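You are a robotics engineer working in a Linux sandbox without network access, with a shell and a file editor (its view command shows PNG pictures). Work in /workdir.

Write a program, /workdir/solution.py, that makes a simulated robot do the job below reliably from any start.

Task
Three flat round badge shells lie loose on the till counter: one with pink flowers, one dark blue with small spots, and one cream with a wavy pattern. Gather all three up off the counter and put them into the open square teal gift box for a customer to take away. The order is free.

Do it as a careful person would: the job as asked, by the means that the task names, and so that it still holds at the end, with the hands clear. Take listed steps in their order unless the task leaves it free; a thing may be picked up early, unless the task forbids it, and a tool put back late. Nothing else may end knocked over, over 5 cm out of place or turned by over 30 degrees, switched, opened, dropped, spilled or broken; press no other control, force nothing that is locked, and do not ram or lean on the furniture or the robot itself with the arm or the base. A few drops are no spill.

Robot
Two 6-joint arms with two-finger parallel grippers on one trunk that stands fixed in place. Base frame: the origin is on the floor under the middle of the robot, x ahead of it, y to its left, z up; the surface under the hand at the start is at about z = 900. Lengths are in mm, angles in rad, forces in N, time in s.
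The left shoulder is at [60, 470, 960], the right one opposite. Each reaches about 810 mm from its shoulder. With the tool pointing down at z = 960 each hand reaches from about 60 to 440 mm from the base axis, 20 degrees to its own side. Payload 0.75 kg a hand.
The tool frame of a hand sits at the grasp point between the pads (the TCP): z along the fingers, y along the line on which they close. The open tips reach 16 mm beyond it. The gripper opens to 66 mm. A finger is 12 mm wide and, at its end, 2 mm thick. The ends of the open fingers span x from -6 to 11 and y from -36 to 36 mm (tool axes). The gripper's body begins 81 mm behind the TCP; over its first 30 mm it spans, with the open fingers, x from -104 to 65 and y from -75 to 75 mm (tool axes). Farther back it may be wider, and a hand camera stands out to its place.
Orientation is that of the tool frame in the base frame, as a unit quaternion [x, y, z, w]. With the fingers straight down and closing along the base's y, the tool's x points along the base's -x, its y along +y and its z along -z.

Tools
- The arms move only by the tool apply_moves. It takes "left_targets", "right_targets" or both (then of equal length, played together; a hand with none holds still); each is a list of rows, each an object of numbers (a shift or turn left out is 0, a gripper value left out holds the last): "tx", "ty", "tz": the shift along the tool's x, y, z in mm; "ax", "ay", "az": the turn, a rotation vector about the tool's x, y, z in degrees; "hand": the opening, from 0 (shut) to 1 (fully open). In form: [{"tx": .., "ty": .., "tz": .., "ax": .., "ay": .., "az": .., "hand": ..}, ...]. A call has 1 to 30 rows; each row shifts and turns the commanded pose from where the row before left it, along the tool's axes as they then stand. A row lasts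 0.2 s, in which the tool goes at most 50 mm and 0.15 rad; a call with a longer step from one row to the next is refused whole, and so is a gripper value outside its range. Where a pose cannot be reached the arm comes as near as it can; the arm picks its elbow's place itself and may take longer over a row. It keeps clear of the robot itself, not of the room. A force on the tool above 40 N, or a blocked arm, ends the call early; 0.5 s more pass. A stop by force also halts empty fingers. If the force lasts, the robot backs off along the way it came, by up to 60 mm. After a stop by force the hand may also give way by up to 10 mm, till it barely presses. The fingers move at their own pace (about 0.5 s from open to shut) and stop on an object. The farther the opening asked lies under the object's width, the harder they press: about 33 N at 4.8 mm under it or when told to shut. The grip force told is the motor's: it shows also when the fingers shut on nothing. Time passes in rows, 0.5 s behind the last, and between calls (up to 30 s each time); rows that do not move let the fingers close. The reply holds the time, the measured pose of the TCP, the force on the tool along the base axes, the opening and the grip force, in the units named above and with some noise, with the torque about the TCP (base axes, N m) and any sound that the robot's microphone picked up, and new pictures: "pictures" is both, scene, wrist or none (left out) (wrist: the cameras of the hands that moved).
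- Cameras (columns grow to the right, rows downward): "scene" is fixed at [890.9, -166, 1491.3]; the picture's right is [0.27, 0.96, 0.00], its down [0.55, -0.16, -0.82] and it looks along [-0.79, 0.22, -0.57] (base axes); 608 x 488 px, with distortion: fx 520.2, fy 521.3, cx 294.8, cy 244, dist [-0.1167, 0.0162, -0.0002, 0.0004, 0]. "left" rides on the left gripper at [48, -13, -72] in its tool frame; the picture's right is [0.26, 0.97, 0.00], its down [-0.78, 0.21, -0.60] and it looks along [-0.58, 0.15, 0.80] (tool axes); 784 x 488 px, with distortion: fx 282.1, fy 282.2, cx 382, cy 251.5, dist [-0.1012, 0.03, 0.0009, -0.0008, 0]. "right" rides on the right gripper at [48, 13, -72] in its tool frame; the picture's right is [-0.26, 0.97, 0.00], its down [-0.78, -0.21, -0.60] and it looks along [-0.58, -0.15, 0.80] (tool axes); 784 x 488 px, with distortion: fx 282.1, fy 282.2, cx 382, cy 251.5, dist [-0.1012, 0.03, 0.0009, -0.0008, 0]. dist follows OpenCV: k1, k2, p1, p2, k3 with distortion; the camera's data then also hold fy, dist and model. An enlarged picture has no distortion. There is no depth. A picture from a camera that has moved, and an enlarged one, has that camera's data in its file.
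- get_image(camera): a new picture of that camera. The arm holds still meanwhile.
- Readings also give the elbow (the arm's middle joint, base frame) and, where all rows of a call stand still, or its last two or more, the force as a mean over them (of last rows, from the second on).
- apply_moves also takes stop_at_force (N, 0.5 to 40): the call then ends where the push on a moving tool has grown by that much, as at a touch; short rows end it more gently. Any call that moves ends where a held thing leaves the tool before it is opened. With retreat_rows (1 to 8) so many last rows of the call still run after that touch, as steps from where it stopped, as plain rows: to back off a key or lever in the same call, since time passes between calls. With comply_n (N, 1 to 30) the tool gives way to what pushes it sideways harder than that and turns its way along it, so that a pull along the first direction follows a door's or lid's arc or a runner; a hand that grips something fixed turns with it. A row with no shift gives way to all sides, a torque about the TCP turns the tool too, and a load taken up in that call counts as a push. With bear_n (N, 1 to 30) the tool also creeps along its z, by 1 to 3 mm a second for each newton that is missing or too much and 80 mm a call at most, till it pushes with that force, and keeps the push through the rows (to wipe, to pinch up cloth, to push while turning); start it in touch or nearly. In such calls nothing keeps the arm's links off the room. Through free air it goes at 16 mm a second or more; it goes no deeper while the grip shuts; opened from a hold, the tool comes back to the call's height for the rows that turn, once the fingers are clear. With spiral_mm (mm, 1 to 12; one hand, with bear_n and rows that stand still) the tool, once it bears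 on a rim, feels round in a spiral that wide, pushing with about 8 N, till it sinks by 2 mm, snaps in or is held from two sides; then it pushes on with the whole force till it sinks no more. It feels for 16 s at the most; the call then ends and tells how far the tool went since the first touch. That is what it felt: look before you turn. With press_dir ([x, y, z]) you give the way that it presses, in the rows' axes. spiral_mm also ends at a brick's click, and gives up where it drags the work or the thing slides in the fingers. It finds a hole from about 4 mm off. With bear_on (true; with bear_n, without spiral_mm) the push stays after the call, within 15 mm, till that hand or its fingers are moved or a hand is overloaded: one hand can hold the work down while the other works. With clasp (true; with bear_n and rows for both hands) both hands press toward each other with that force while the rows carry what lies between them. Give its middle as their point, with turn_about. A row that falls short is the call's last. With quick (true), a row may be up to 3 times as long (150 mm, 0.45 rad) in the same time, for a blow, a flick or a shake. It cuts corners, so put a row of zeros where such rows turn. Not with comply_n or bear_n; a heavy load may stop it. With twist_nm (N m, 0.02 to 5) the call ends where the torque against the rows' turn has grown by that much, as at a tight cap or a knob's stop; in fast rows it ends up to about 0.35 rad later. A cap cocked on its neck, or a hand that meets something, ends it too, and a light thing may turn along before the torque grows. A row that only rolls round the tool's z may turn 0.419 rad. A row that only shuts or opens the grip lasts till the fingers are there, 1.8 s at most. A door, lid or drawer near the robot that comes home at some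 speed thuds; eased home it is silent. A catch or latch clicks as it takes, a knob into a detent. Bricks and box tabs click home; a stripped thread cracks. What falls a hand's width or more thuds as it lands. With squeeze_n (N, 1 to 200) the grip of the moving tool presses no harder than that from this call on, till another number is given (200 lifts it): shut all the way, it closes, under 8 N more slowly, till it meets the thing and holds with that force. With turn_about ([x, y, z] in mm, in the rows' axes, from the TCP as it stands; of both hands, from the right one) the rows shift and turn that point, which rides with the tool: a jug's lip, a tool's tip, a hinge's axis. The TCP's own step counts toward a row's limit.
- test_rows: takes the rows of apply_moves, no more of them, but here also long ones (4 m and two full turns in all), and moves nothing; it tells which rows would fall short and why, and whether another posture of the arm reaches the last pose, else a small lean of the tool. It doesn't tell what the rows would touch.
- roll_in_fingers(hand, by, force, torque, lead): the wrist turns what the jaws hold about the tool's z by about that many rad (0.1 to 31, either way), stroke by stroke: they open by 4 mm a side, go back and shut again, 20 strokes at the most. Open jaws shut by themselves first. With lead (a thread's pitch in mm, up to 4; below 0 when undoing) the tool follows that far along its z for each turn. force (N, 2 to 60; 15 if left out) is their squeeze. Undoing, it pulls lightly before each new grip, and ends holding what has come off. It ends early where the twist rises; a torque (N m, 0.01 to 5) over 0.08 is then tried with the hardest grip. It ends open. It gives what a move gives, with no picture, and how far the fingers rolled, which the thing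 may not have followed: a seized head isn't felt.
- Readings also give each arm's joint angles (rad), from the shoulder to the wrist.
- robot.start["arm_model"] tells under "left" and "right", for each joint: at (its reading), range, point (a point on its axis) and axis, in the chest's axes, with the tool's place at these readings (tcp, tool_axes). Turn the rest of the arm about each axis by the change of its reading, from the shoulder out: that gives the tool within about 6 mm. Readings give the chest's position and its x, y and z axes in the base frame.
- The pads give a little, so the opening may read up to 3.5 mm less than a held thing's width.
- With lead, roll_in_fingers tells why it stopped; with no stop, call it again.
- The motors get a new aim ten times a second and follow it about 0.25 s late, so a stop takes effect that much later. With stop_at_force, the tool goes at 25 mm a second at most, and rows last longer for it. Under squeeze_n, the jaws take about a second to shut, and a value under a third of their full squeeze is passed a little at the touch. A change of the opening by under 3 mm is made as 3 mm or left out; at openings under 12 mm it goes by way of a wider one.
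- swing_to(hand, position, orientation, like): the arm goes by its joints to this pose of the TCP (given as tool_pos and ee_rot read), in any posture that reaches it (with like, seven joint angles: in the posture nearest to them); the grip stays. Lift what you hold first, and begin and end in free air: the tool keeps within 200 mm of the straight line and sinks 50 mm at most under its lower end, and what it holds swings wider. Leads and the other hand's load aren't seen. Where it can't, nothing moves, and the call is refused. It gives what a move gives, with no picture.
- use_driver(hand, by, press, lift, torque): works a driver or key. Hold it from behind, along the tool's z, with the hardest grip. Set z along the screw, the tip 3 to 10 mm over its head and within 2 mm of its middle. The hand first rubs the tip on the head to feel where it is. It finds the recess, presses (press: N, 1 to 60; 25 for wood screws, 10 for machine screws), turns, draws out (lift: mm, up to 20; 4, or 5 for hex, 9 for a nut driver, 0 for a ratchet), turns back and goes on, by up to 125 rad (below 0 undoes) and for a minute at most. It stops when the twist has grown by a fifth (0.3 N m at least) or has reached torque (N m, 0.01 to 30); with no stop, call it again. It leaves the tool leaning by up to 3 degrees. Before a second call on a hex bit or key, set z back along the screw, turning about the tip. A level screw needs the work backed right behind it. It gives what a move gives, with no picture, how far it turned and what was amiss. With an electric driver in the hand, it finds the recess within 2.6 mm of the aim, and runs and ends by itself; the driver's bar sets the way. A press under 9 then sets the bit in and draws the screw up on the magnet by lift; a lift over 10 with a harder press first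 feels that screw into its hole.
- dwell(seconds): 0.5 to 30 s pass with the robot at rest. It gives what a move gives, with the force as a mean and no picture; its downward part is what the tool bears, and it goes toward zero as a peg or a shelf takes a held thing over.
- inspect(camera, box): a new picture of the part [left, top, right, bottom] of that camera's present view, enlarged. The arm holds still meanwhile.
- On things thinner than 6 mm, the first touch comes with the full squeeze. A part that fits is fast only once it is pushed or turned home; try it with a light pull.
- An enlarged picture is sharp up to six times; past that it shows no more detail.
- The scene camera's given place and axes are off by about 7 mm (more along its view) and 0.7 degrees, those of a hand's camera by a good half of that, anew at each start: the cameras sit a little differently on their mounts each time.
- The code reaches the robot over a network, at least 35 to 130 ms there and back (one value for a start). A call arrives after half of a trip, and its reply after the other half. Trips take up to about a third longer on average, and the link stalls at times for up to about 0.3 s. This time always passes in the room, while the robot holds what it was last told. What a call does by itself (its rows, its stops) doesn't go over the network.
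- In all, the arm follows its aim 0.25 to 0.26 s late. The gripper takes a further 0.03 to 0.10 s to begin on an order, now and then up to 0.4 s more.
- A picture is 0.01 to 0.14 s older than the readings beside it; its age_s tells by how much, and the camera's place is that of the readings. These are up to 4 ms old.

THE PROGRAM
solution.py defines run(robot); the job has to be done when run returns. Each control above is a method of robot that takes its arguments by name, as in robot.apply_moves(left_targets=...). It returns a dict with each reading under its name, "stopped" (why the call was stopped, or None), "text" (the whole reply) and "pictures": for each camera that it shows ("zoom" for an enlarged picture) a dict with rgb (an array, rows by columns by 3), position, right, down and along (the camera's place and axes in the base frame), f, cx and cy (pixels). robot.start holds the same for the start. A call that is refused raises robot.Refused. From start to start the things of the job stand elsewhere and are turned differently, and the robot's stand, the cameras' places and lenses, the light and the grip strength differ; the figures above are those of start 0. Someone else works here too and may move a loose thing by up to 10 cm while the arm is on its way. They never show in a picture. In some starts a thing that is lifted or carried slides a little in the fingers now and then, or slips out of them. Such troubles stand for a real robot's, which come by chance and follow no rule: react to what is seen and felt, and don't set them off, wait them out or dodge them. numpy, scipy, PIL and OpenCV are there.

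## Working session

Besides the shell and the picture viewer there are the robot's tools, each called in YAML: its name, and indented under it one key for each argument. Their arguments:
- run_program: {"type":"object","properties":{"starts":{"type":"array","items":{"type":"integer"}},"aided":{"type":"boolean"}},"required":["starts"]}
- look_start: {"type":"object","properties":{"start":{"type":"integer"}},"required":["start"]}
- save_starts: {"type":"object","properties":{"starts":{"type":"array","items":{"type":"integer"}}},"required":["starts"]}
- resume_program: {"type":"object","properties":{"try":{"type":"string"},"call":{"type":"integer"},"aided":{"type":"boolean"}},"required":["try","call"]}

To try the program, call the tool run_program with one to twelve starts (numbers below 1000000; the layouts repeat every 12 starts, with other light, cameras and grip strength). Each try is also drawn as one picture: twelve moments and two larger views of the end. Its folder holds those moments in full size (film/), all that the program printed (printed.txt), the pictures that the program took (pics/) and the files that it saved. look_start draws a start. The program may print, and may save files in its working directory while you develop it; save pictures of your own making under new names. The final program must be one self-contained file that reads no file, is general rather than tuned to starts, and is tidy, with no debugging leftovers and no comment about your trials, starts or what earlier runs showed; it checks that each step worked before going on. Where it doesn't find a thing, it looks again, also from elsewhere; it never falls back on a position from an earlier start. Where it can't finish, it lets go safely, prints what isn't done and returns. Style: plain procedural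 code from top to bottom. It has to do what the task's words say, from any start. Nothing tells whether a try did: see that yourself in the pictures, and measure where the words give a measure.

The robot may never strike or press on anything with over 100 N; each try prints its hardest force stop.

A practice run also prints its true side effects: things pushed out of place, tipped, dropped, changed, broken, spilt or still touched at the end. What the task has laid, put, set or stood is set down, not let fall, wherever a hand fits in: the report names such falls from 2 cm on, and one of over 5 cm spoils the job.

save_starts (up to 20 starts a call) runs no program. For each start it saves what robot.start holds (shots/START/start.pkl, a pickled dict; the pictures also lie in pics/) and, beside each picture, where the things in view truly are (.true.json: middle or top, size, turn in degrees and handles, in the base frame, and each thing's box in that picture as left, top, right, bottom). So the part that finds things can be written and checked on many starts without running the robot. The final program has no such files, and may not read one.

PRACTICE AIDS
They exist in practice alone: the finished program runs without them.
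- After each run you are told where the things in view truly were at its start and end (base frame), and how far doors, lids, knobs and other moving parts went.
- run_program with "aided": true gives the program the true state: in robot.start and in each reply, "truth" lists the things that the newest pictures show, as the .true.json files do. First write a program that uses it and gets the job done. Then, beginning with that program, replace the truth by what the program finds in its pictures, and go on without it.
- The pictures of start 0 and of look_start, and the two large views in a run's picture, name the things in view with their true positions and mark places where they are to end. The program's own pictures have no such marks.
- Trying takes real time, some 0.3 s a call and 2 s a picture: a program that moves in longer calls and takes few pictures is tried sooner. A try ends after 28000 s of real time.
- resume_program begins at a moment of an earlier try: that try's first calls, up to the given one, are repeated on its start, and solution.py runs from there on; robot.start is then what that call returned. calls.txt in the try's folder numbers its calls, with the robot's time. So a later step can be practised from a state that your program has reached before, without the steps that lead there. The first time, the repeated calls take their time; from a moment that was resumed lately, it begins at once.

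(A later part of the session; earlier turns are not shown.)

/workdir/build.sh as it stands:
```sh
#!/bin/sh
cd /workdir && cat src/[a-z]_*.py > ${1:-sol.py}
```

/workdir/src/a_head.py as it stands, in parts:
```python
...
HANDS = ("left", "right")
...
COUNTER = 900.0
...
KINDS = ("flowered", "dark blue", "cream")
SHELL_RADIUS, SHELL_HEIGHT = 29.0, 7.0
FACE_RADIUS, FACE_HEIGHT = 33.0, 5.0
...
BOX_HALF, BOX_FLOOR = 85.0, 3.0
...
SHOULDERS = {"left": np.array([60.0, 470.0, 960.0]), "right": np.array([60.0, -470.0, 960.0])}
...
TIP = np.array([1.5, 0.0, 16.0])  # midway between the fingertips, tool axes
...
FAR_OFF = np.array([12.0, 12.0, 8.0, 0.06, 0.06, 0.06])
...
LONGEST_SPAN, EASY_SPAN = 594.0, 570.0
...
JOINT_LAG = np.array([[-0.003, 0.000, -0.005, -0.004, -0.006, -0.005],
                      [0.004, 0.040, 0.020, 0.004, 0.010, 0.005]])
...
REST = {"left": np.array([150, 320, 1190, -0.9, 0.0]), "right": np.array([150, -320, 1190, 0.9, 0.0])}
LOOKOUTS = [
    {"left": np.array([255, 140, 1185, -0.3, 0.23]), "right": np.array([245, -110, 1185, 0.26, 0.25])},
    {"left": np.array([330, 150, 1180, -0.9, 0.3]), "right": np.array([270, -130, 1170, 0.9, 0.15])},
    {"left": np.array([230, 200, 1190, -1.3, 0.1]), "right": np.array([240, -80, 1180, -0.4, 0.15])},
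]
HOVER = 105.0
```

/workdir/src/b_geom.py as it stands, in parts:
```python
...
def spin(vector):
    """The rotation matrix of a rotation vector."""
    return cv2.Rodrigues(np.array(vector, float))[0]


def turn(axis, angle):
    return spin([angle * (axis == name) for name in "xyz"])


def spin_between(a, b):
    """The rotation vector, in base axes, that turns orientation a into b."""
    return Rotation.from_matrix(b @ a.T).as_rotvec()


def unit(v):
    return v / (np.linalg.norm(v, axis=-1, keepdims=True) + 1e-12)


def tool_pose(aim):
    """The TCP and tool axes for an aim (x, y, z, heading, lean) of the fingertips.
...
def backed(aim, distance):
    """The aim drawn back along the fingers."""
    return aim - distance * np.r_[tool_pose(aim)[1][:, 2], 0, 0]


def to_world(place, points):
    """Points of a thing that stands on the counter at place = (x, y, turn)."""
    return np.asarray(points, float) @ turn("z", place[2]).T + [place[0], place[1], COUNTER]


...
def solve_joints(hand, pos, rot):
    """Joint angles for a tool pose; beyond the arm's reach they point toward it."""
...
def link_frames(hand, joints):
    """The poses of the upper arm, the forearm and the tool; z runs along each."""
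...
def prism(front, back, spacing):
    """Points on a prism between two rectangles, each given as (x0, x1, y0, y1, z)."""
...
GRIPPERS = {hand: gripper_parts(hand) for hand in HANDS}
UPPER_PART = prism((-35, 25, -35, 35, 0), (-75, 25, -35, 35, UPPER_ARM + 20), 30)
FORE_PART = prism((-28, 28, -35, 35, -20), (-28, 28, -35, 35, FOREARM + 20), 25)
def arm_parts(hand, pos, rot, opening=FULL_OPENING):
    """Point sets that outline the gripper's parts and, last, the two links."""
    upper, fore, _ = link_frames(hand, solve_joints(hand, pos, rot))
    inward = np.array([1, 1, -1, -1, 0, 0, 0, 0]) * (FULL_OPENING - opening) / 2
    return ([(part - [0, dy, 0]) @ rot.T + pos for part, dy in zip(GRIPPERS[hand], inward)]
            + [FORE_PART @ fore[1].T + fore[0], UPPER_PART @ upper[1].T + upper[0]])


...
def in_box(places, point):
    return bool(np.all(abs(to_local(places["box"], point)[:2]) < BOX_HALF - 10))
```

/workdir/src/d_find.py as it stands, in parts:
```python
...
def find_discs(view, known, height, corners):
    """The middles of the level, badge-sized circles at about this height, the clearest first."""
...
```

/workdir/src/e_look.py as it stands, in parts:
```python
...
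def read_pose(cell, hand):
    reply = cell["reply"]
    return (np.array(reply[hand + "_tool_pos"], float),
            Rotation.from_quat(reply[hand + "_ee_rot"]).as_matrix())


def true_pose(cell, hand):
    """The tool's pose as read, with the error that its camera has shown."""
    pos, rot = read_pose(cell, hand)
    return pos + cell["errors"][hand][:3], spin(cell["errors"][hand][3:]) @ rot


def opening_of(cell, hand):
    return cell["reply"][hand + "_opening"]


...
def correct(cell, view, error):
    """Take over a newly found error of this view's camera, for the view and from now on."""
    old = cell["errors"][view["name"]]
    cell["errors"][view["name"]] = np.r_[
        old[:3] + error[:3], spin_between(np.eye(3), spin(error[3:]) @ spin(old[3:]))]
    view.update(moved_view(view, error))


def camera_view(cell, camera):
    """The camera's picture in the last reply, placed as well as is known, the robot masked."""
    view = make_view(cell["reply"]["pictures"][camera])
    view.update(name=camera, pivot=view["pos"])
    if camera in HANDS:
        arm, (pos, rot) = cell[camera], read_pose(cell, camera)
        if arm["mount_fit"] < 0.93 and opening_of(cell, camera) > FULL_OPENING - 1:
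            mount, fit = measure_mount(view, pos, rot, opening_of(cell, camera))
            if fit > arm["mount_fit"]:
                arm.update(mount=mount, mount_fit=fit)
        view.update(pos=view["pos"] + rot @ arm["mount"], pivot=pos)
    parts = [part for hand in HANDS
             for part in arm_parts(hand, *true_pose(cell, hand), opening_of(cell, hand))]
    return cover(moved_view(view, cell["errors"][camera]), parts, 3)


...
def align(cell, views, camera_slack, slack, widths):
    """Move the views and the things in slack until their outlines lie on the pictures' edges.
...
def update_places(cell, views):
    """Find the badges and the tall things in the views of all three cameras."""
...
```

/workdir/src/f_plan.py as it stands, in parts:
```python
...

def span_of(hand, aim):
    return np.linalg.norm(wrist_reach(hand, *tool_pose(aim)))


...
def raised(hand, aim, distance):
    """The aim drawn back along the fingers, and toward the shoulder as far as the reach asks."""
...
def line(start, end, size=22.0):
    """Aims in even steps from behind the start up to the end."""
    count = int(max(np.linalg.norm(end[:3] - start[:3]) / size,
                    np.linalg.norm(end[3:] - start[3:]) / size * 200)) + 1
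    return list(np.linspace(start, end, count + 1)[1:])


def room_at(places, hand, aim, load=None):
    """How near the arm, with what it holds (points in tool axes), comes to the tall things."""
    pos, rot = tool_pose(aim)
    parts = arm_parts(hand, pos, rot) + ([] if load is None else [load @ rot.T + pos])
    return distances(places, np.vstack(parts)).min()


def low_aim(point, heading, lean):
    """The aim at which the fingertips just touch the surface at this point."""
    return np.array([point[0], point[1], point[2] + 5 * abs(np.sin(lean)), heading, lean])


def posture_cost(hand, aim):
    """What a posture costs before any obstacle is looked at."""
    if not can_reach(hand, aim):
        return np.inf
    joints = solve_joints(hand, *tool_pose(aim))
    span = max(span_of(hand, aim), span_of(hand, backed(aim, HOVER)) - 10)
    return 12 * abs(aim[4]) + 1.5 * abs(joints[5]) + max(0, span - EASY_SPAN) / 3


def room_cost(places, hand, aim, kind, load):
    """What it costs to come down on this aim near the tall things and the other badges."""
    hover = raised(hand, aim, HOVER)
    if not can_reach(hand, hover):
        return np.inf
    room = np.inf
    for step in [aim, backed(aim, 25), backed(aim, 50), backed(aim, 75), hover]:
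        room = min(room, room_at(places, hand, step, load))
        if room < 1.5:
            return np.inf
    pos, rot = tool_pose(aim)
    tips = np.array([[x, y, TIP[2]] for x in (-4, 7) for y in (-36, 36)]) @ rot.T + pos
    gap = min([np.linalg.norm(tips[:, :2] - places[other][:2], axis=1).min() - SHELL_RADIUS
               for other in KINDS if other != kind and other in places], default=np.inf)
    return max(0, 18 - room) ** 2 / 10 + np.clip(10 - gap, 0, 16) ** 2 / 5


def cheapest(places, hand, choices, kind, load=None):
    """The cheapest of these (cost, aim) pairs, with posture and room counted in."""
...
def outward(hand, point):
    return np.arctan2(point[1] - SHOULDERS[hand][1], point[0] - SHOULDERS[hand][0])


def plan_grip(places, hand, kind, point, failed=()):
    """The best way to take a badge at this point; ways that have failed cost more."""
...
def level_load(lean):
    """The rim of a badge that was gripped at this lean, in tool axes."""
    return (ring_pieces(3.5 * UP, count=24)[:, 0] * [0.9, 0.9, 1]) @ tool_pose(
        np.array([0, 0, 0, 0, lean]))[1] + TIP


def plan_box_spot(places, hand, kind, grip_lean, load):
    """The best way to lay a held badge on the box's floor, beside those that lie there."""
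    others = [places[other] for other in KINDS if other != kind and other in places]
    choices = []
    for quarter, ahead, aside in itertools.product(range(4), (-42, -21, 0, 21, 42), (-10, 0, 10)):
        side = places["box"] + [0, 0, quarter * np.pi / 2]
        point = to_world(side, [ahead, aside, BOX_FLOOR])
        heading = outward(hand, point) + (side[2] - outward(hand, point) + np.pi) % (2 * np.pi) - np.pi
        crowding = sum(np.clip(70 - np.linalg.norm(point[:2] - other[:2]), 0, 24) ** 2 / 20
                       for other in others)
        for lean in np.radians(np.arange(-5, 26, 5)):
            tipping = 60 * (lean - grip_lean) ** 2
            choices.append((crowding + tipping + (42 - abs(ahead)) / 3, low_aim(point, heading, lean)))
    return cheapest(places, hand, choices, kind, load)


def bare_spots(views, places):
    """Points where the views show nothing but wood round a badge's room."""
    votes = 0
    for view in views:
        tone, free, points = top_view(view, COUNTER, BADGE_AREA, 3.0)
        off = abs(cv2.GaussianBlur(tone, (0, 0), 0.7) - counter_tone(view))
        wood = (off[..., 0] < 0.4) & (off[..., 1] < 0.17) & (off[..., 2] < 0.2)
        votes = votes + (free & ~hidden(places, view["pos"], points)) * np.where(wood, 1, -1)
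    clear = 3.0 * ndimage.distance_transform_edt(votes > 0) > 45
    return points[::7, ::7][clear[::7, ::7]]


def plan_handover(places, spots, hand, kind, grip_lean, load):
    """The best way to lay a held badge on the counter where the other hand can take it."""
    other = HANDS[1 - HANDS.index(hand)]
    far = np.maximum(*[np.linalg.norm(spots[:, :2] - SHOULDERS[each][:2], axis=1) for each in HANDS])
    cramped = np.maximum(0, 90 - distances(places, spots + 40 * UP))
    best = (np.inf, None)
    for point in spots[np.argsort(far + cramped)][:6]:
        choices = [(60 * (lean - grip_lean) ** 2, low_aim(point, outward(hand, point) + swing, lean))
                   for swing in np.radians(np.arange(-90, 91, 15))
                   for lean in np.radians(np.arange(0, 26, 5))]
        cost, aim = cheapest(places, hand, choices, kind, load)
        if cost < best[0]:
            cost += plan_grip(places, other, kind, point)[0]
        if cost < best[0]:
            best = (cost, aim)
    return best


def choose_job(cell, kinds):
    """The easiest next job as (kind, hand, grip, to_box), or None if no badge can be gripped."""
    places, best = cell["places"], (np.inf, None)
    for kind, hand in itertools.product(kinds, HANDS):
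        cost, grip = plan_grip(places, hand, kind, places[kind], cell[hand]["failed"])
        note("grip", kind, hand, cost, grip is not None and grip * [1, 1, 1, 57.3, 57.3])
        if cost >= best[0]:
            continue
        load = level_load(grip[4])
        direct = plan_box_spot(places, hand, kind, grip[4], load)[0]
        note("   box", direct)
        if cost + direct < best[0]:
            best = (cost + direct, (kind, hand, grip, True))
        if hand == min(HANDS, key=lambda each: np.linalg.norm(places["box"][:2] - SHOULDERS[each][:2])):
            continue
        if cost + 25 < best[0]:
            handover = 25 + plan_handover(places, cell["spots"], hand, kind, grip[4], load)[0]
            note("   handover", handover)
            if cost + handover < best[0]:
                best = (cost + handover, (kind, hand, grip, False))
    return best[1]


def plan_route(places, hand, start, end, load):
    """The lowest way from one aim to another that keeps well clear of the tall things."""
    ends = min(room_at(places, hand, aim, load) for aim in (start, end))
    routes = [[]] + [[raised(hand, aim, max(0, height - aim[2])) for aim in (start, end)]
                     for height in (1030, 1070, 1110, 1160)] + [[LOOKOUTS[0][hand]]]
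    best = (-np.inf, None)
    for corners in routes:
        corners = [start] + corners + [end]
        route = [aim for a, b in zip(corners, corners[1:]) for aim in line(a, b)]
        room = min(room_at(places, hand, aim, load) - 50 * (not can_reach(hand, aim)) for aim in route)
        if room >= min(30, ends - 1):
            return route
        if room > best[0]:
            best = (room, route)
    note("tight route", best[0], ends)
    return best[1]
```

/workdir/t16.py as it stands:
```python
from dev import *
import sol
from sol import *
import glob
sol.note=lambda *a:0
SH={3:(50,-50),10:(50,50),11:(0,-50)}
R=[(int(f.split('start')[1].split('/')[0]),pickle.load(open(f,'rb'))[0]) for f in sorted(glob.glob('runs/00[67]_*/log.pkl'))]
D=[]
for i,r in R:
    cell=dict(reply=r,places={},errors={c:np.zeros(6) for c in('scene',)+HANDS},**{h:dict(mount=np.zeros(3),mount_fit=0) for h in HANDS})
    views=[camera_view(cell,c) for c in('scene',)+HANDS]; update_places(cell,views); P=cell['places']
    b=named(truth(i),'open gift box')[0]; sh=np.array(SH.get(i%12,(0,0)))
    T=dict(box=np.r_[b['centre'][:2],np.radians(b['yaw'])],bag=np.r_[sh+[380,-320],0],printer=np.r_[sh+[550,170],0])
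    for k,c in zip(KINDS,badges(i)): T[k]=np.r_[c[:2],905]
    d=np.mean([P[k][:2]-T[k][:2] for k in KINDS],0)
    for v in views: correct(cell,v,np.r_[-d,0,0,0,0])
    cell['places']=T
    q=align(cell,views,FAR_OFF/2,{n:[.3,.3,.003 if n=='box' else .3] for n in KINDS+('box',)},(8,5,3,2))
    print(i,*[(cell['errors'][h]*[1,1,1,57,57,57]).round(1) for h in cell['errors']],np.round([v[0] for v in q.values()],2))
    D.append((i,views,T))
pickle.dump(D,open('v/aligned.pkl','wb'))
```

View /workdir/start0/pics/000_scene.png

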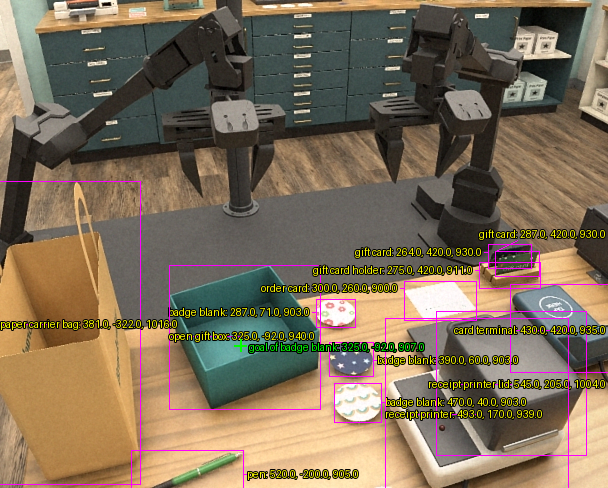

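```bash
cd /workdir && cat > src/g_move.py <<'EOF'


# ---------------------------------------------------------------- moving

def rows_between(a, b):
    """Rows that take the tool straight from pose a to pose b."""
    shift, twist = b[0] - a[0], a[1].T @ spin_between(a[1], b[1])
    count = int(max(np.linalg.norm(shift) / 35, np.linalg.norm(twist) / 0.12)) + 1
    steps = [np.r_[shift @ a[1] @ spin(twist * k / count), np.degrees(twist)] / count
             for k in range(count)]
    return [dict(zip(("tx", "ty", "tz", "ax", "ay", "az"), step.tolist())) for step in steps]


def true_aim(cell, hand):
    """Where the fingertips are now, as an aim."""
    pos, rot = true_pose(cell, hand)
    heading = np.arctan2(-rot[0, 1], rot[1, 1])
    heading += 2 * np.pi * np.round((cell[hand]["aim"][3] - heading) / (2 * np.pi))
    return np.r_[pos + rot @ TIP, heading, np.arctan2(rot[2, 0], -rot[2, 2])]


def play(cell, hand, rows, **options):
    """Run rows for one hand; False if the robot stopped on the way."""
    arm = cell[hand]
    for first in range(0, len(rows), 30):
        extra = options if first + 30 >= len(rows) else {}
        cell["reply"] = cell["robot"].apply_moves(**{hand + "_targets": rows[first:first + 30]}, **extra)
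        if cell["reply"]["stopped"]:
            note("STOPPED", cell["reply"]["stopped"])
            arm.update(command=read_pose(cell, hand), aim=true_aim(cell, hand), in_step=False)
            return False
    return True


def follow(cell, hand, aims, touching=False, **options):
    """Take the fingertips through these aims, leading each joint by what friction holds back."""
    arm, error, rows = cell[hand], cell["errors"][hand], []
    joints = solve_joints(hand, *read_pose(cell, hand))
    for aim in aims:
        pos, rot = tool_pose(aim)
        goal = solve_joints(hand, pos - error[:3], spin(-error[3:]) @ rot)
        down = goal < joints
        moves = (down == arm["down"]) | (abs(goal - joints) > 0.002)
        arm["down"], joints = np.where(moves, down, arm["down"]), np.where(moves, goal, joints)
        sent = joints - np.where(arm["down"], arm["lag"][1], arm["lag"][0])
        pose = link_frames(hand, sent)[2]
        rows += rows_between(arm["command"], pose)
        arm.update(command=pose, aim=aim)
    if not play(cell, hand, rows + [{}], **options):
        return False
    lag = solve_joints(hand, *read_pose(cell, hand)) - sent
    if not touching:
        sides = (arm["down"].astype(int), np.arange(6))
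        arm["lag"][sides] += 0.8 * np.clip(lag - arm["lag"][sides], -0.02, 0.02)
    note("  at", hand, (aim * [1, 1, 1, 57.3, 57.3]).round(), "off", ((true_aim(cell, hand) - aim) * [1, 1, 1, 57.3, 57.3]).round(1),
         "lag", (lag * 1e3).round(), arm["down"] * 1, "F", np.round(cell["reply"][hand + "_force"]), "t", cell["reply"]["time"])
    return True


def step_to(cell, hand, aim, size=12.0, **options):
    return follow(cell, hand, line(cell[hand]["aim"], aim, size), **options)


def travel(cell, hand, aim, **options):
    """Go to an aim in free air, round the tall things."""
    load = LOAD if cell[hand]["holds"] else None
    return follow(cell, hand, plan_route(cell["places"], hand, cell[hand]["aim"], aim, load), **options)


def set_fingers(cell, hand, opening):
    return play(cell, hand, [{"hand": opening}, {}])


def swing_to_rest(cell, hand):
    """Give the arm its resting pose outright, so that its command is known exactly."""
    pos, rot = tool_pose(REST[hand])
    cell["reply"] = cell["robot"].swing_to(hand=hand, position=pos.tolist(),
                                           orientation=Rotation.from_matrix(rot).as_quat().tolist())
    cell[hand].update(aim=REST[hand], command=(pos, rot), lag=JOINT_LAG.copy(),
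                      down=np.zeros(6, bool), in_step=not cell["reply"]["stopped"])


def back_off(cell, hand):
    """Draw the hand back along its fingers until it is above the box's rim."""
    aim = cell[hand]["aim"]
    rise = (COUNTER + HOVER - aim[2]) / np.cos(aim[4])
    if rise < 20:
        return True
    path = [raised(hand, aim, distance) for distance in np.linspace(0, rise, int(rise / 14) + 2)[1:]]
    return follow(cell, hand, path)


def go_to_rest(cell, hand):
    if not np.array_equal(cell[hand]["aim"], REST[hand]):
        back_off(cell, hand) and travel(cell, hand, REST[hand])
    if np.array_equal(cell[hand]["aim"], REST[hand]) and not cell[hand]["in_step"]:
        swing_to_rest(cell, hand)
EOF
cat > src/h_job.py <<'EOF'


# ---------------------------------------------------------------- the job

def survey(cell, lookout):
    """Look over the counter with all three cameras, and find everything anew."""
    for hand in HANDS:
        back_off(cell, hand)
        if not cell[hand]["in_step"]:
            go_to_rest(cell, hand)
    for hand in sorted(HANDS, key=lambda each: cell[each]["aim"][2]):
        travel(cell, hand, lookout[hand])
    cell["reply"] = cell["robot"].apply_moves(left_targets=[{}], right_targets=[{}], pictures="both")
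    views = [camera_view(cell, camera) for camera in ("scene",) + HANDS]
    update_places(cell, views)
    cell["spots"] = bare_spots(views, cell["places"])
    note("SURVEY", {k: v.round(2).tolist() for k, v in cell["places"].items()})


def sight(cell, hand, kind, widths):
    """Line the hand's camera up with the things round a badge; False if they aren't as planned."""
    places, view = cell["places"], camera_view(cell, hand)
    keep(cell, view)
    discs = find_discs(view, places, places[kind][2], places[kind][:2] + np.array([[-70], [70]]))
    discs = [disc for disc in discs if np.linalg.norm(disc - places[kind]) < 22]
    if not discs:
        note("no disc")
        return False
    note("  disc off", discs[0] - places[kind])
    correct(cell, view, np.r_[places[kind] - discs[0], 0, 0, 0])
    slack = {"box": [2, 2, 0.015], "printer": [3, 3, 0.02], **{each: [3, 3, 0.2] for each in KINDS}}
    fits = align(cell, [view], FAR_OFF / 2, slack, widths)
    note("  fits", {k: np.round(v, 2).tolist() for k, v in fits.items()})
    return fits[kind][0] > 0.6 and (fits["box"][0] > 0.3 or fits["box"][1] < 0.15)


def miss_of(cell, hand, kind):
    """How far the fingertips stand from the badge's middle: ahead, aside and above the counter."""
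    aim = true_aim(cell, hand)
    low = backed(aim, -(aim[2] - low_aim([0, 0, COUNTER], 0, aim[4])[2]) / np.cos(aim[4]))
    return np.r_[((low[:3] - cell["places"][kind]) @ turn("z", aim[3]))[:2], aim[2] - low[2]]


def pick_up(cell, hand, kind, grip):
    """Come down over a badge, looking on the way, grip it by its rim and lift it."""
    places, arm = cell["places"], cell[hand]
    if not travel(cell, hand, raised(hand, grip, HOVER), pictures="wrist"):
        return False
    if not sight(cell, hand, kind, (14, 8, 4, 2)):
        return False
    for height in (50, 26, 13, -3):
        grip = low_aim([*places[kind][:2], COUNTER], grip[3], grip[4])
        note("room", room_at(places, hand, grip))
        if not step_to(cell, hand, backed(grip, height), touching=height < 0, pictures="wrist"):
            return False
        if not sight(cell, hand, kind, (7, 4, 2)):
            return False
        note("MISS", height, miss_of(cell, hand, kind), "roll", np.degrees(true_pose(cell, hand)[1][2, 1]))
    set_fingers(cell, hand, 0.0)
    note("opening", opening_of(cell, hand), cell["reply"][hand + "_grip_force"])
    if opening_of(cell, hand) < 50:
        set_fingers(cell, hand, 1.0)
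        arm["failed"].append(grip)
        return False
    arm["holds"] = kind
    del places[kind]
    back_off(cell, hand)
    note("lifted", opening_of(cell, hand))
    return True


def set_down(cell, hand, kind, grip, to_box):
    places, arm = cell["places"], cell[hand]
    load = level_load(grip[4])
    if to_box:
        spot = plan_box_spot(places, hand, kind, grip[4], load)[1]
    else:
        spot = plan_handover(places, cell["spots"], hand, kind, grip[4], load)[1]
    travel(cell, hand, raised(hand, spot, HOVER + 20), pictures="wrist")
    for height in (95, 45, -2):
        view = camera_view(cell, hand)
        keep(cell, view)
        slack = {"box": [1, 1, 0.01], "printer": [3, 3, 0.02], **{each: [3, 3, 0.2] for each in KINDS}}
        fits = align(cell, [view], FAR_OFF / 2, slack, (14, 8, 4, 2))
        note("  fits", {k: np.round(v, 2).tolist() for k, v in fits.items()}, opening_of(cell, hand))
        step_to(cell, hand, raised(hand, spot, height), touching=height < 0, pictures="wrist")
    keep(cell, camera_view(cell, hand))
    set_fingers(cell, hand, 1.0)
    arm["holds"] = None
    places[kind] = np.r_[spot[:2], spot[2] + FACE_HEIGHT]
    back_off(cell, hand)
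    return True


def run(robot):
    cell = dict(robot=robot, reply=robot.start, places={},
                errors={camera: np.zeros(6) for camera in ("scene",) + HANDS})
    for hand in HANDS:
        cell[hand] = dict(mount=np.zeros(3), mount_fit=0.0, failed=[], holds=None, aim=REST[hand])
        play(cell, hand, rows_between(read_pose(cell, hand), tool_pose(REST[hand])))
        swing_to_rest(cell, hand)
    places, sure = cell["places"], False
    for _ in range(7):
        if not sure:
            survey(cell, LOOKOUTS[0])
        todo = [kind for kind in KINDS if kind in places and not in_box(places, places[kind])]
        if not todo:
            break
        kind, hand, grip, to_box = choose_job(cell, todo)
        note("JOB", kind, hand, grip, to_box)
        go_to_rest(cell, HANDS[1 - HANDS.index(hand)])
        sure = pick_up(cell, hand, kind, grip) and set_down(cell, hand, kind, grip, to_box)
    survey(cell, LOOKOUTS[0])
EOF
cat > src/a_note.py <<'EOF'


def note(*things):
    with open("notes.txt", "a") as f, np.printoptions(suppress=True, linewidth=200):
        print(*[np.round(t, 2) if isinstance(t, (float, np.floating, np.ndarray)) else t for t in things], file=f)


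def keep(cell, view):
    import copy, pickle
    cell["kept"] = cell.get("kept", 0) + 1
    state = copy.deepcopy({k: v for k, v in cell.items() if k != "robot"})
    pickle.dump(state, open("kept%02d.pkl" % cell["kept"], "wb"))
    note("kept", cell["kept"])
EOF
python - <<'EOF'
import re
p='src/f_plan.py'; s=open(p).read()
s=s.replace('''    return 12 * abs(aim[4]) + 1.5 * abs(joints[5]) + max(0, span - EASY_SPAN) / 3''','''    return 12 * abs(aim[4]) + 3 * joints[5] ** 2 + max(0, span - EASY_SPAN) / 3''')
s=s.replace('''    return max(0, 18 - room) ** 2 / 10 + np.clip(10 - gap, 0, 16) ** 2 / 5''','''    return (max(0, 18 - room) ** 2 / 10 + 2 * max(0, 9 - room) ** 2
            + np.clip(10 - gap, 0, 16) ** 2 / 5)''')
a=s.index('def plan_box_spot'); b=s.index('def bare_spots')
s=s[:a]+'''def plan_box_spot(places, hand, kind, grip_lean, load):
    """The best way to lay a held badge in the box: beside the others, or else across them."""
    others = [places[other] for other in KINDS if other != kind and other in places]
    choices = []
    for quarter, ahead in itertools.product(range(4), (-33, -16, 0, 16, 33)):
        side = places["box"] + [0, 0, quarter * np.pi / 2]
        point = to_world(side, [ahead, 0, BOX_FLOOR])
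        heading = outward(hand, point) + (side[2] - outward(hand, point) + np.pi) % (2 * np.pi) - np.pi
        overlaps = [max(0, 2 * SHELL_RADIUS - np.linalg.norm(point[:2] - other[:2])) for other in others]
        point[2] += SHELL_HEIGHT * any(overlaps)
        cost = sum(np.square(overlaps)) / 150 + (0 if any(overlaps) else (33 - abs(ahead)) / 5)
        choices += [(cost + 60 * (lean - grip_lean) ** 2, low_aim(point, heading, lean))
                    for lean in np.radians(np.arange(-5, 26, 5))]
    return cheapest(places, hand, choices, None, load)


'''+s[b:]
s=s.replace('''               for other in KINDS if other != kind and other in places], default=np.inf)''','''               for other in KINDS if other != kind and other in places
               and places[other][2] > aim[2] - 3], default=np.inf)''')
s=s.replace("return cheapest(places, hand, choices, None, load)","return cheapest(places, hand, choices, kind, load)")
a=s.index('def choose_job'); b=s.index('def plan_route')
s=s[:a]+'''def choose_job(cell, kinds):
    """The easiest next job as (kind, hand, grip, to_box), or None if no badge can be gripped."""
    places, best = cell["places"], (np.inf, None)
    nearer = min(HANDS, key=lambda hand: np.linalg.norm(places["box"][:2] - SHOULDERS[hand][:2]))
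    for hand, kind in itertools.product((nearer, other_hand(nearer)), kinds):
        cost, grip = plan_grip(places, hand, kind, places[kind], cell[hand]["failed"])
        note("grip", kind, hand, cost, grip is not None and grip * [1, 1, 1, 57.3, 57.3])
        if cost >= best[0]:
            continue
        load = level_load(grip[4])
        direct = cost + plan_box_spot(places, hand, kind, grip[4], load)[0]
        note("   box", direct)
        if direct < best[0]:
            best = (direct, (kind, hand, grip, True))
        if hand != nearer and cost + HANDOVER_COST < best[0]:
            relayed = (cost + HANDOVER_COST + plan_box_spot(places, nearer, kind, grip[4], load)[0]
                       + plan_handover(places, cell["spots"], hand, kind, grip[4], load)[0])
            note("   handover", relayed)
            if relayed < best[0]:
                best = (relayed, (kind, hand, grip, False))
    return best[1]


'''+s[b:]
s=s.replace("    other = HANDS[1 - HANDS.index(hand)]\n","").replace("plan_grip(places, other, kind, point)","plan_grip(places, other_hand(hand), kind, point)")
s=s.replace('''def span_of(hand, aim):''','''def other_hand(hand):
    return HANDS[1 - HANDS.index(hand)]


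def span_of(hand, aim):''')
open(p,'w').write(s)
p='src/a_head.py'; s=open(p).read()
s=s.replace("HOVER = 105.0\n","HOVER = 105.0\nHANDOVER_COST = 15.0\n"); open(p,'w').write(s)
p='src/b_geom.py'; s=open(p).read()
s=s.replace("UPPER_PART =","""# All that a held badge may fill as it turns between the fingertips, in tool axes.
LOAD = TIP + FACE_RADIUS * unit(prism((-1, 1, -1, 1, 1), (-1, 1, -1, 1, -0.6), 0.5))
UPPER_PART =""",1); open(p,'w').write(s)
p='src/e_look.py'; s=open(p).read()
s=s.replace('''    parts = [part for hand in HANDS
             for part in arm_parts(hand, *true_pose(cell, hand), opening_of(cell, hand))]
''','''    parts = []
    for hand in HANDS:
        pos, rot = true_pose(cell, hand)
        parts += arm_parts(hand, pos, rot, opening_of(cell, hand))
        parts += [LOAD @ rot.T + pos] if cell[hand]["holds"] else []
''');open(p,'w').write(s)
EOF
./build.sh && sed -i 's/mount_fit=0)/mount_fit=0,holds=None)/' t15.py t16.py && python t18.py 2>&1 | tail -80
```

```text
start 14 55
   dark blue right [390.  60.  58.  20.] c 4 room 24 span 571 -> box [ 348. -114.   99.    0.] c 10 room 15 top 1030
   flowered  right [302. 125.  68.  25.] c 5 room 53 span 569 -> box [ 386. -141.    9.   10.] c 11 room 13 top 1030
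   cream     right [472.  -1.  19.  20.] c 27 room 7 span 581 -> box [ 321. -152.    9.    5.] c 11 room 12 top 1015
   3.1 s
start 18 68
   dark blue right [390.  60.  58.  20.] c 4 room 36 span 571 -> box [ 301. -121.   86.    5.] c 6 room 19 top 1030
   flowered  right [352. -15.  57.  -5.] c 18 room 15 span 582 -> box [ 297. -170.   86.   -5.] c 3 room 18 top 1030
   cream     right [473. -52.  -7.  25.] c 14 room 11 span 555 -> box [ 331. -156.   -4.   15.] c 13 room 19 top 1029
   4.6 s
start 0 57
   flowered  right [287.  72.  67.  10.] c 7 room 16 span 572 -> box [357. -86.  11.   5.] c 3 room 19 top 1030
   dark blue left  [390.  60. -66.   5.] c 1 room 18 span 533 -> box [318. -60. -79.  10.] c 21 room 8 top 1014
   cream     left  [470.  40. -99.  10.] c 22 room 11 span 594 -> box [ 331. -125.  -79.   25.] c 19 room 12 top 1030
   2.8 s
start 1 68
   dark blue right [390.  60.  58.  20.] c 5 room 36 span 571 -> box [ 350. -130.   87.    0.] c 10 room 14 top 1030
   cream     right [470.  40.  36.  30.] c 7 room 17 span 567 -> box [ 381. -164.   -3.   25.] c 15 room 12 top 1028
   flowered  left  [315. 184. -18.   0.] c 1 room 20 span 415 -> relay [297.  19. -62.   0.] c 1 room 24 top 1005
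   flowered  right [297.  19.  64.   5.] c 1 room 30 span 549 -> box [ 315. -161.   -3.    5.] c 8 room 12 top 1015
   3.9 s
start 15 25
   flowered  right [327.  61.  63.  15.] c 3 room 58 span 560 -> box [ 419. -162.   42.   10.] c 3 room 17 top 1030
   dark blue right [440.  10.  52.  20.] c 4 room 16 span 559 -> box [ 383. -195.   42.    0.] c 8 room 16 top 1030
   cream     right [520. -10.  45.  25.] c 8 room 16 span 578 -> box [ 417. -209.  -48.   15.] c 17 room 19 top 1029
   1.4 s
start 16 54
   flowered  right [267.  74.  69.  15.] c 3 room 35 span 549 -> box [ 336. -101.   66.    5.] c 3 room 19 top 1030
   dark blue right [390.  60.  58.  20.] c 4 room 21 span 571 -> box [ 316. -146.   66.    0.] c 9 room 16 top 1030
   cream     right [470.  40.  36.  30.] c 7 room 17 span 567 -> box [ 353. -145.  -24.   20.] c 17 room 17 top 1029
   1.8 s
start 22 6
   dark blue left  [440. 110. -43.   5.] c 1 room 32 span 529 -> box [ 363. -111.  -82.   25.] c 32 room 8 top 1030
   flowered  left  [355. 175. -45.   0.] c 0 room 23 span 446 -> box [ 363. -111.  -82.   25.] c 50 room 12 top 1030
   cream     left  [520.  90.  13.  25.] c 16 room 10 span 564 -> box [353. -46. -82.  15.] c 47 room 5 top 1029
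   3.9 s
start 35 42
   flowered  right [298.  49.  65.  10.] c 2 room 76 span 557 -> box [ 314. -167.   89.    5.] c 3 room 19 top 1030
   dark blue right [390.  10.  55.  15.] c 3 room 48 span 549 -> box [ 347. -201.   -1.    5.] c 6 room 19 top 1030
   cream     right [470. -10.  48.  20.] c 4 room 18 span 563 -> box [ 281. -200.   -1.    0.] c 11 room 16 top 1030
   1.5 s
start 5 54
   flowered  right [336. -12.  59.   5.] c 5 room 12 span 540 -> box [ 366. -132.   94.    0.] c 6 room 12 top 1030
   dark blue left  [302. 175. -43.   0.] c 0 room 19 span 413 -> relay [297.  61. -60.   0.] c 3 room 47 top 1005
   dark blue right [297.  61.  66.  15.] c 3 room 69 span 548 -> box [ 335. -168.    4.    0.] c 17 room 8 top 1015
   cream     right [477.  15.   4.  30.] c 19 room 11 span 584 -> box [ 384. -164.    4.   10.] c 32 room 7 top 1014
   6.0 s
start 7 56
   flowered  right [265. 136.  71.  25.] c 5 room 67 span 567 -> box [ 342. -102.   92.    5.] c 11 room 15 top 1030
   cream     right [470.  40.  36.  30.] c 7 room 16 span 567 -> box [ 376. -134.    2.   20.] c 10 room 17 top 1029
   dark blue left  [393.  24. -53.  10.] c 2 room 25 span 543 -> relay [297.  61. -60.   5.] c 5 room 37 top 1005
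   dark blue right [297.  61.  66.  15.] c 3 room 35 span 548 -> box [ 310. -136.    2.    0.] c 8 room 16 top 1030
   3.9 s
start 8 67
   flowered  right [291.  23.  80.   5.] c 2 room 17 span 550 -> box [ 355. -126.   26.    0.] c 4 room 13 top 1030
   dark blue right [410.  27.  32.  15.] c 7 room 16 span 578 -> box [ 311. -147.   26.    0.] c 6 room 15 top 1030
   cream     right [471.  40.  29.  30.] c 12 room 12 span 573 -> box [ 311. -111.  116.   10.] c 18 room 16 top 1185
   3.7 s
start 9 58
   flowered  left  [262. 179. -55.   0.] c 0 room 51 span 388 -> relay [297.  82. -59.   0.] c 3 room 24 top 1005
   flowered  right [297.  82.  67.  15.] c 3 room 23 span 567 -> box [371. -94.  10.  10.] c 5 room 17 top 1030
   dark blue left  [390.  60. -59.   5.] c 1 room 22 span 532 -> relay [297.  82. -59.   0.] c 4 room 24 top 1005
   dark blue right [297.  82.  67.  15.] c 3 room 23 span 567 -> box [333. -67. 100.  10.] c 6 room 19 top 1030
   cream     left  [470.  40. -99.  10.] c 22 room 11 span 593 -> relay [297.  82. -59.   5.] c 5 room 33 top 1005
   cream     right [297.  82.  67.  15.] c 3 room 23 span 567 -> box [ 306. -106.   10.    0.] c 7 room 16 top 1030
   12.0 s
```

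```bash
cd /workdir && ./build.sh solution.py && python -c "import solution"
```

```text
(no output)
```

run_program:
  starts: [16]

```text
start 16: the program ran to its end; ended at 136 s after 58 calls; force stops 0; side effects: none; picture: runs/008_start16/film.png
truly, at the start (base frame, mm): badge blank middle [267.0, 74.0, 903.0], turned 164.0 degrees; open gift box middle [323.0, -131.0, 940.0], turned -24.0 degrees; badge blank middle [390.0, 60.0, 903.0], turned -90.0 degrees; badge blank middle [470.0, 40.0, 903.0], turned -90.0 degrees; paper carrier bag middle [380.0, -320.0, 1016.0]; order card middle [300.0, 260.0, 900.0], turned -90.0 degrees; receipt printer lid middle [545.0, 205.0, 1004.0], turned to -0.0 degrees (shut 0.0, open 95.0); receipt printer middle [493.0, 170.0, 939.0], turned -90.0 degrees; pen middle [520.0, -200.0, 905.0], turned -78.0 degrees; gift card middle [264.0, 420.0, 930.0], turned -90.0 degrees; gift card middle [287.0, 420.0, 930.0], turned -90.0 degrees; gift card holder middle [275.0, 420.0, 911.0], turned -90.0 degrees; card terminal middle [430.0, 420.0, 935.0], turned -90.0 degrees
truly, at the end (base frame, mm): badge blank middle [341.0, -101.0, 907.0], turned -174.0 degrees; open gift box middle [325.0, -132.0, 940.0], turned -24.0 degrees; badge blank middle [314.0, -154.0, 907.0], turned -74.0 degrees; badge blank middle [354.0, -151.0, 913.0], turned -148.0 degrees; paper carrier bag middle [380.0, -320.0, 1016.0]; order card middle [300.0, 260.0, 900.0], turned -90.0 degrees; receipt printer lid middle [545.0, 205.0, 1004.0], turned to -0.0 degrees (shut 0.0, open 95.0); gift card middle [264.0, 420.0, 930.0], turned -90.0 degrees; gift card middle [287.0, 420.0, 930.0], turned -90.0 degrees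; receipt printer middle [493.0, 170.0, 939.0], turned -90.0 degrees; gift card holder middle [275.0, 420.0, 911.0], turned -90.0 degrees; pen middle [520.0, -200.0, 905.0], turned -78.0 degrees; card terminal middle [430.0, 420.0, 935.0], turned -90.0 degrees
truly, parts that move: receipt printer lid turns from 0 (shut) to 95 (open) degrees: -0 at the start, -0 to -0 on the way, -0 at the end; till rolls drawer slides from 0 (shut) to 390 (open) mm: 0 at the start, 0 to 0 on the way, 0 at the end; string drawer slides from 0 (shut) to 390 (open) mm: 0 at the start, 0 to 0 on the way, 0 at the end
```

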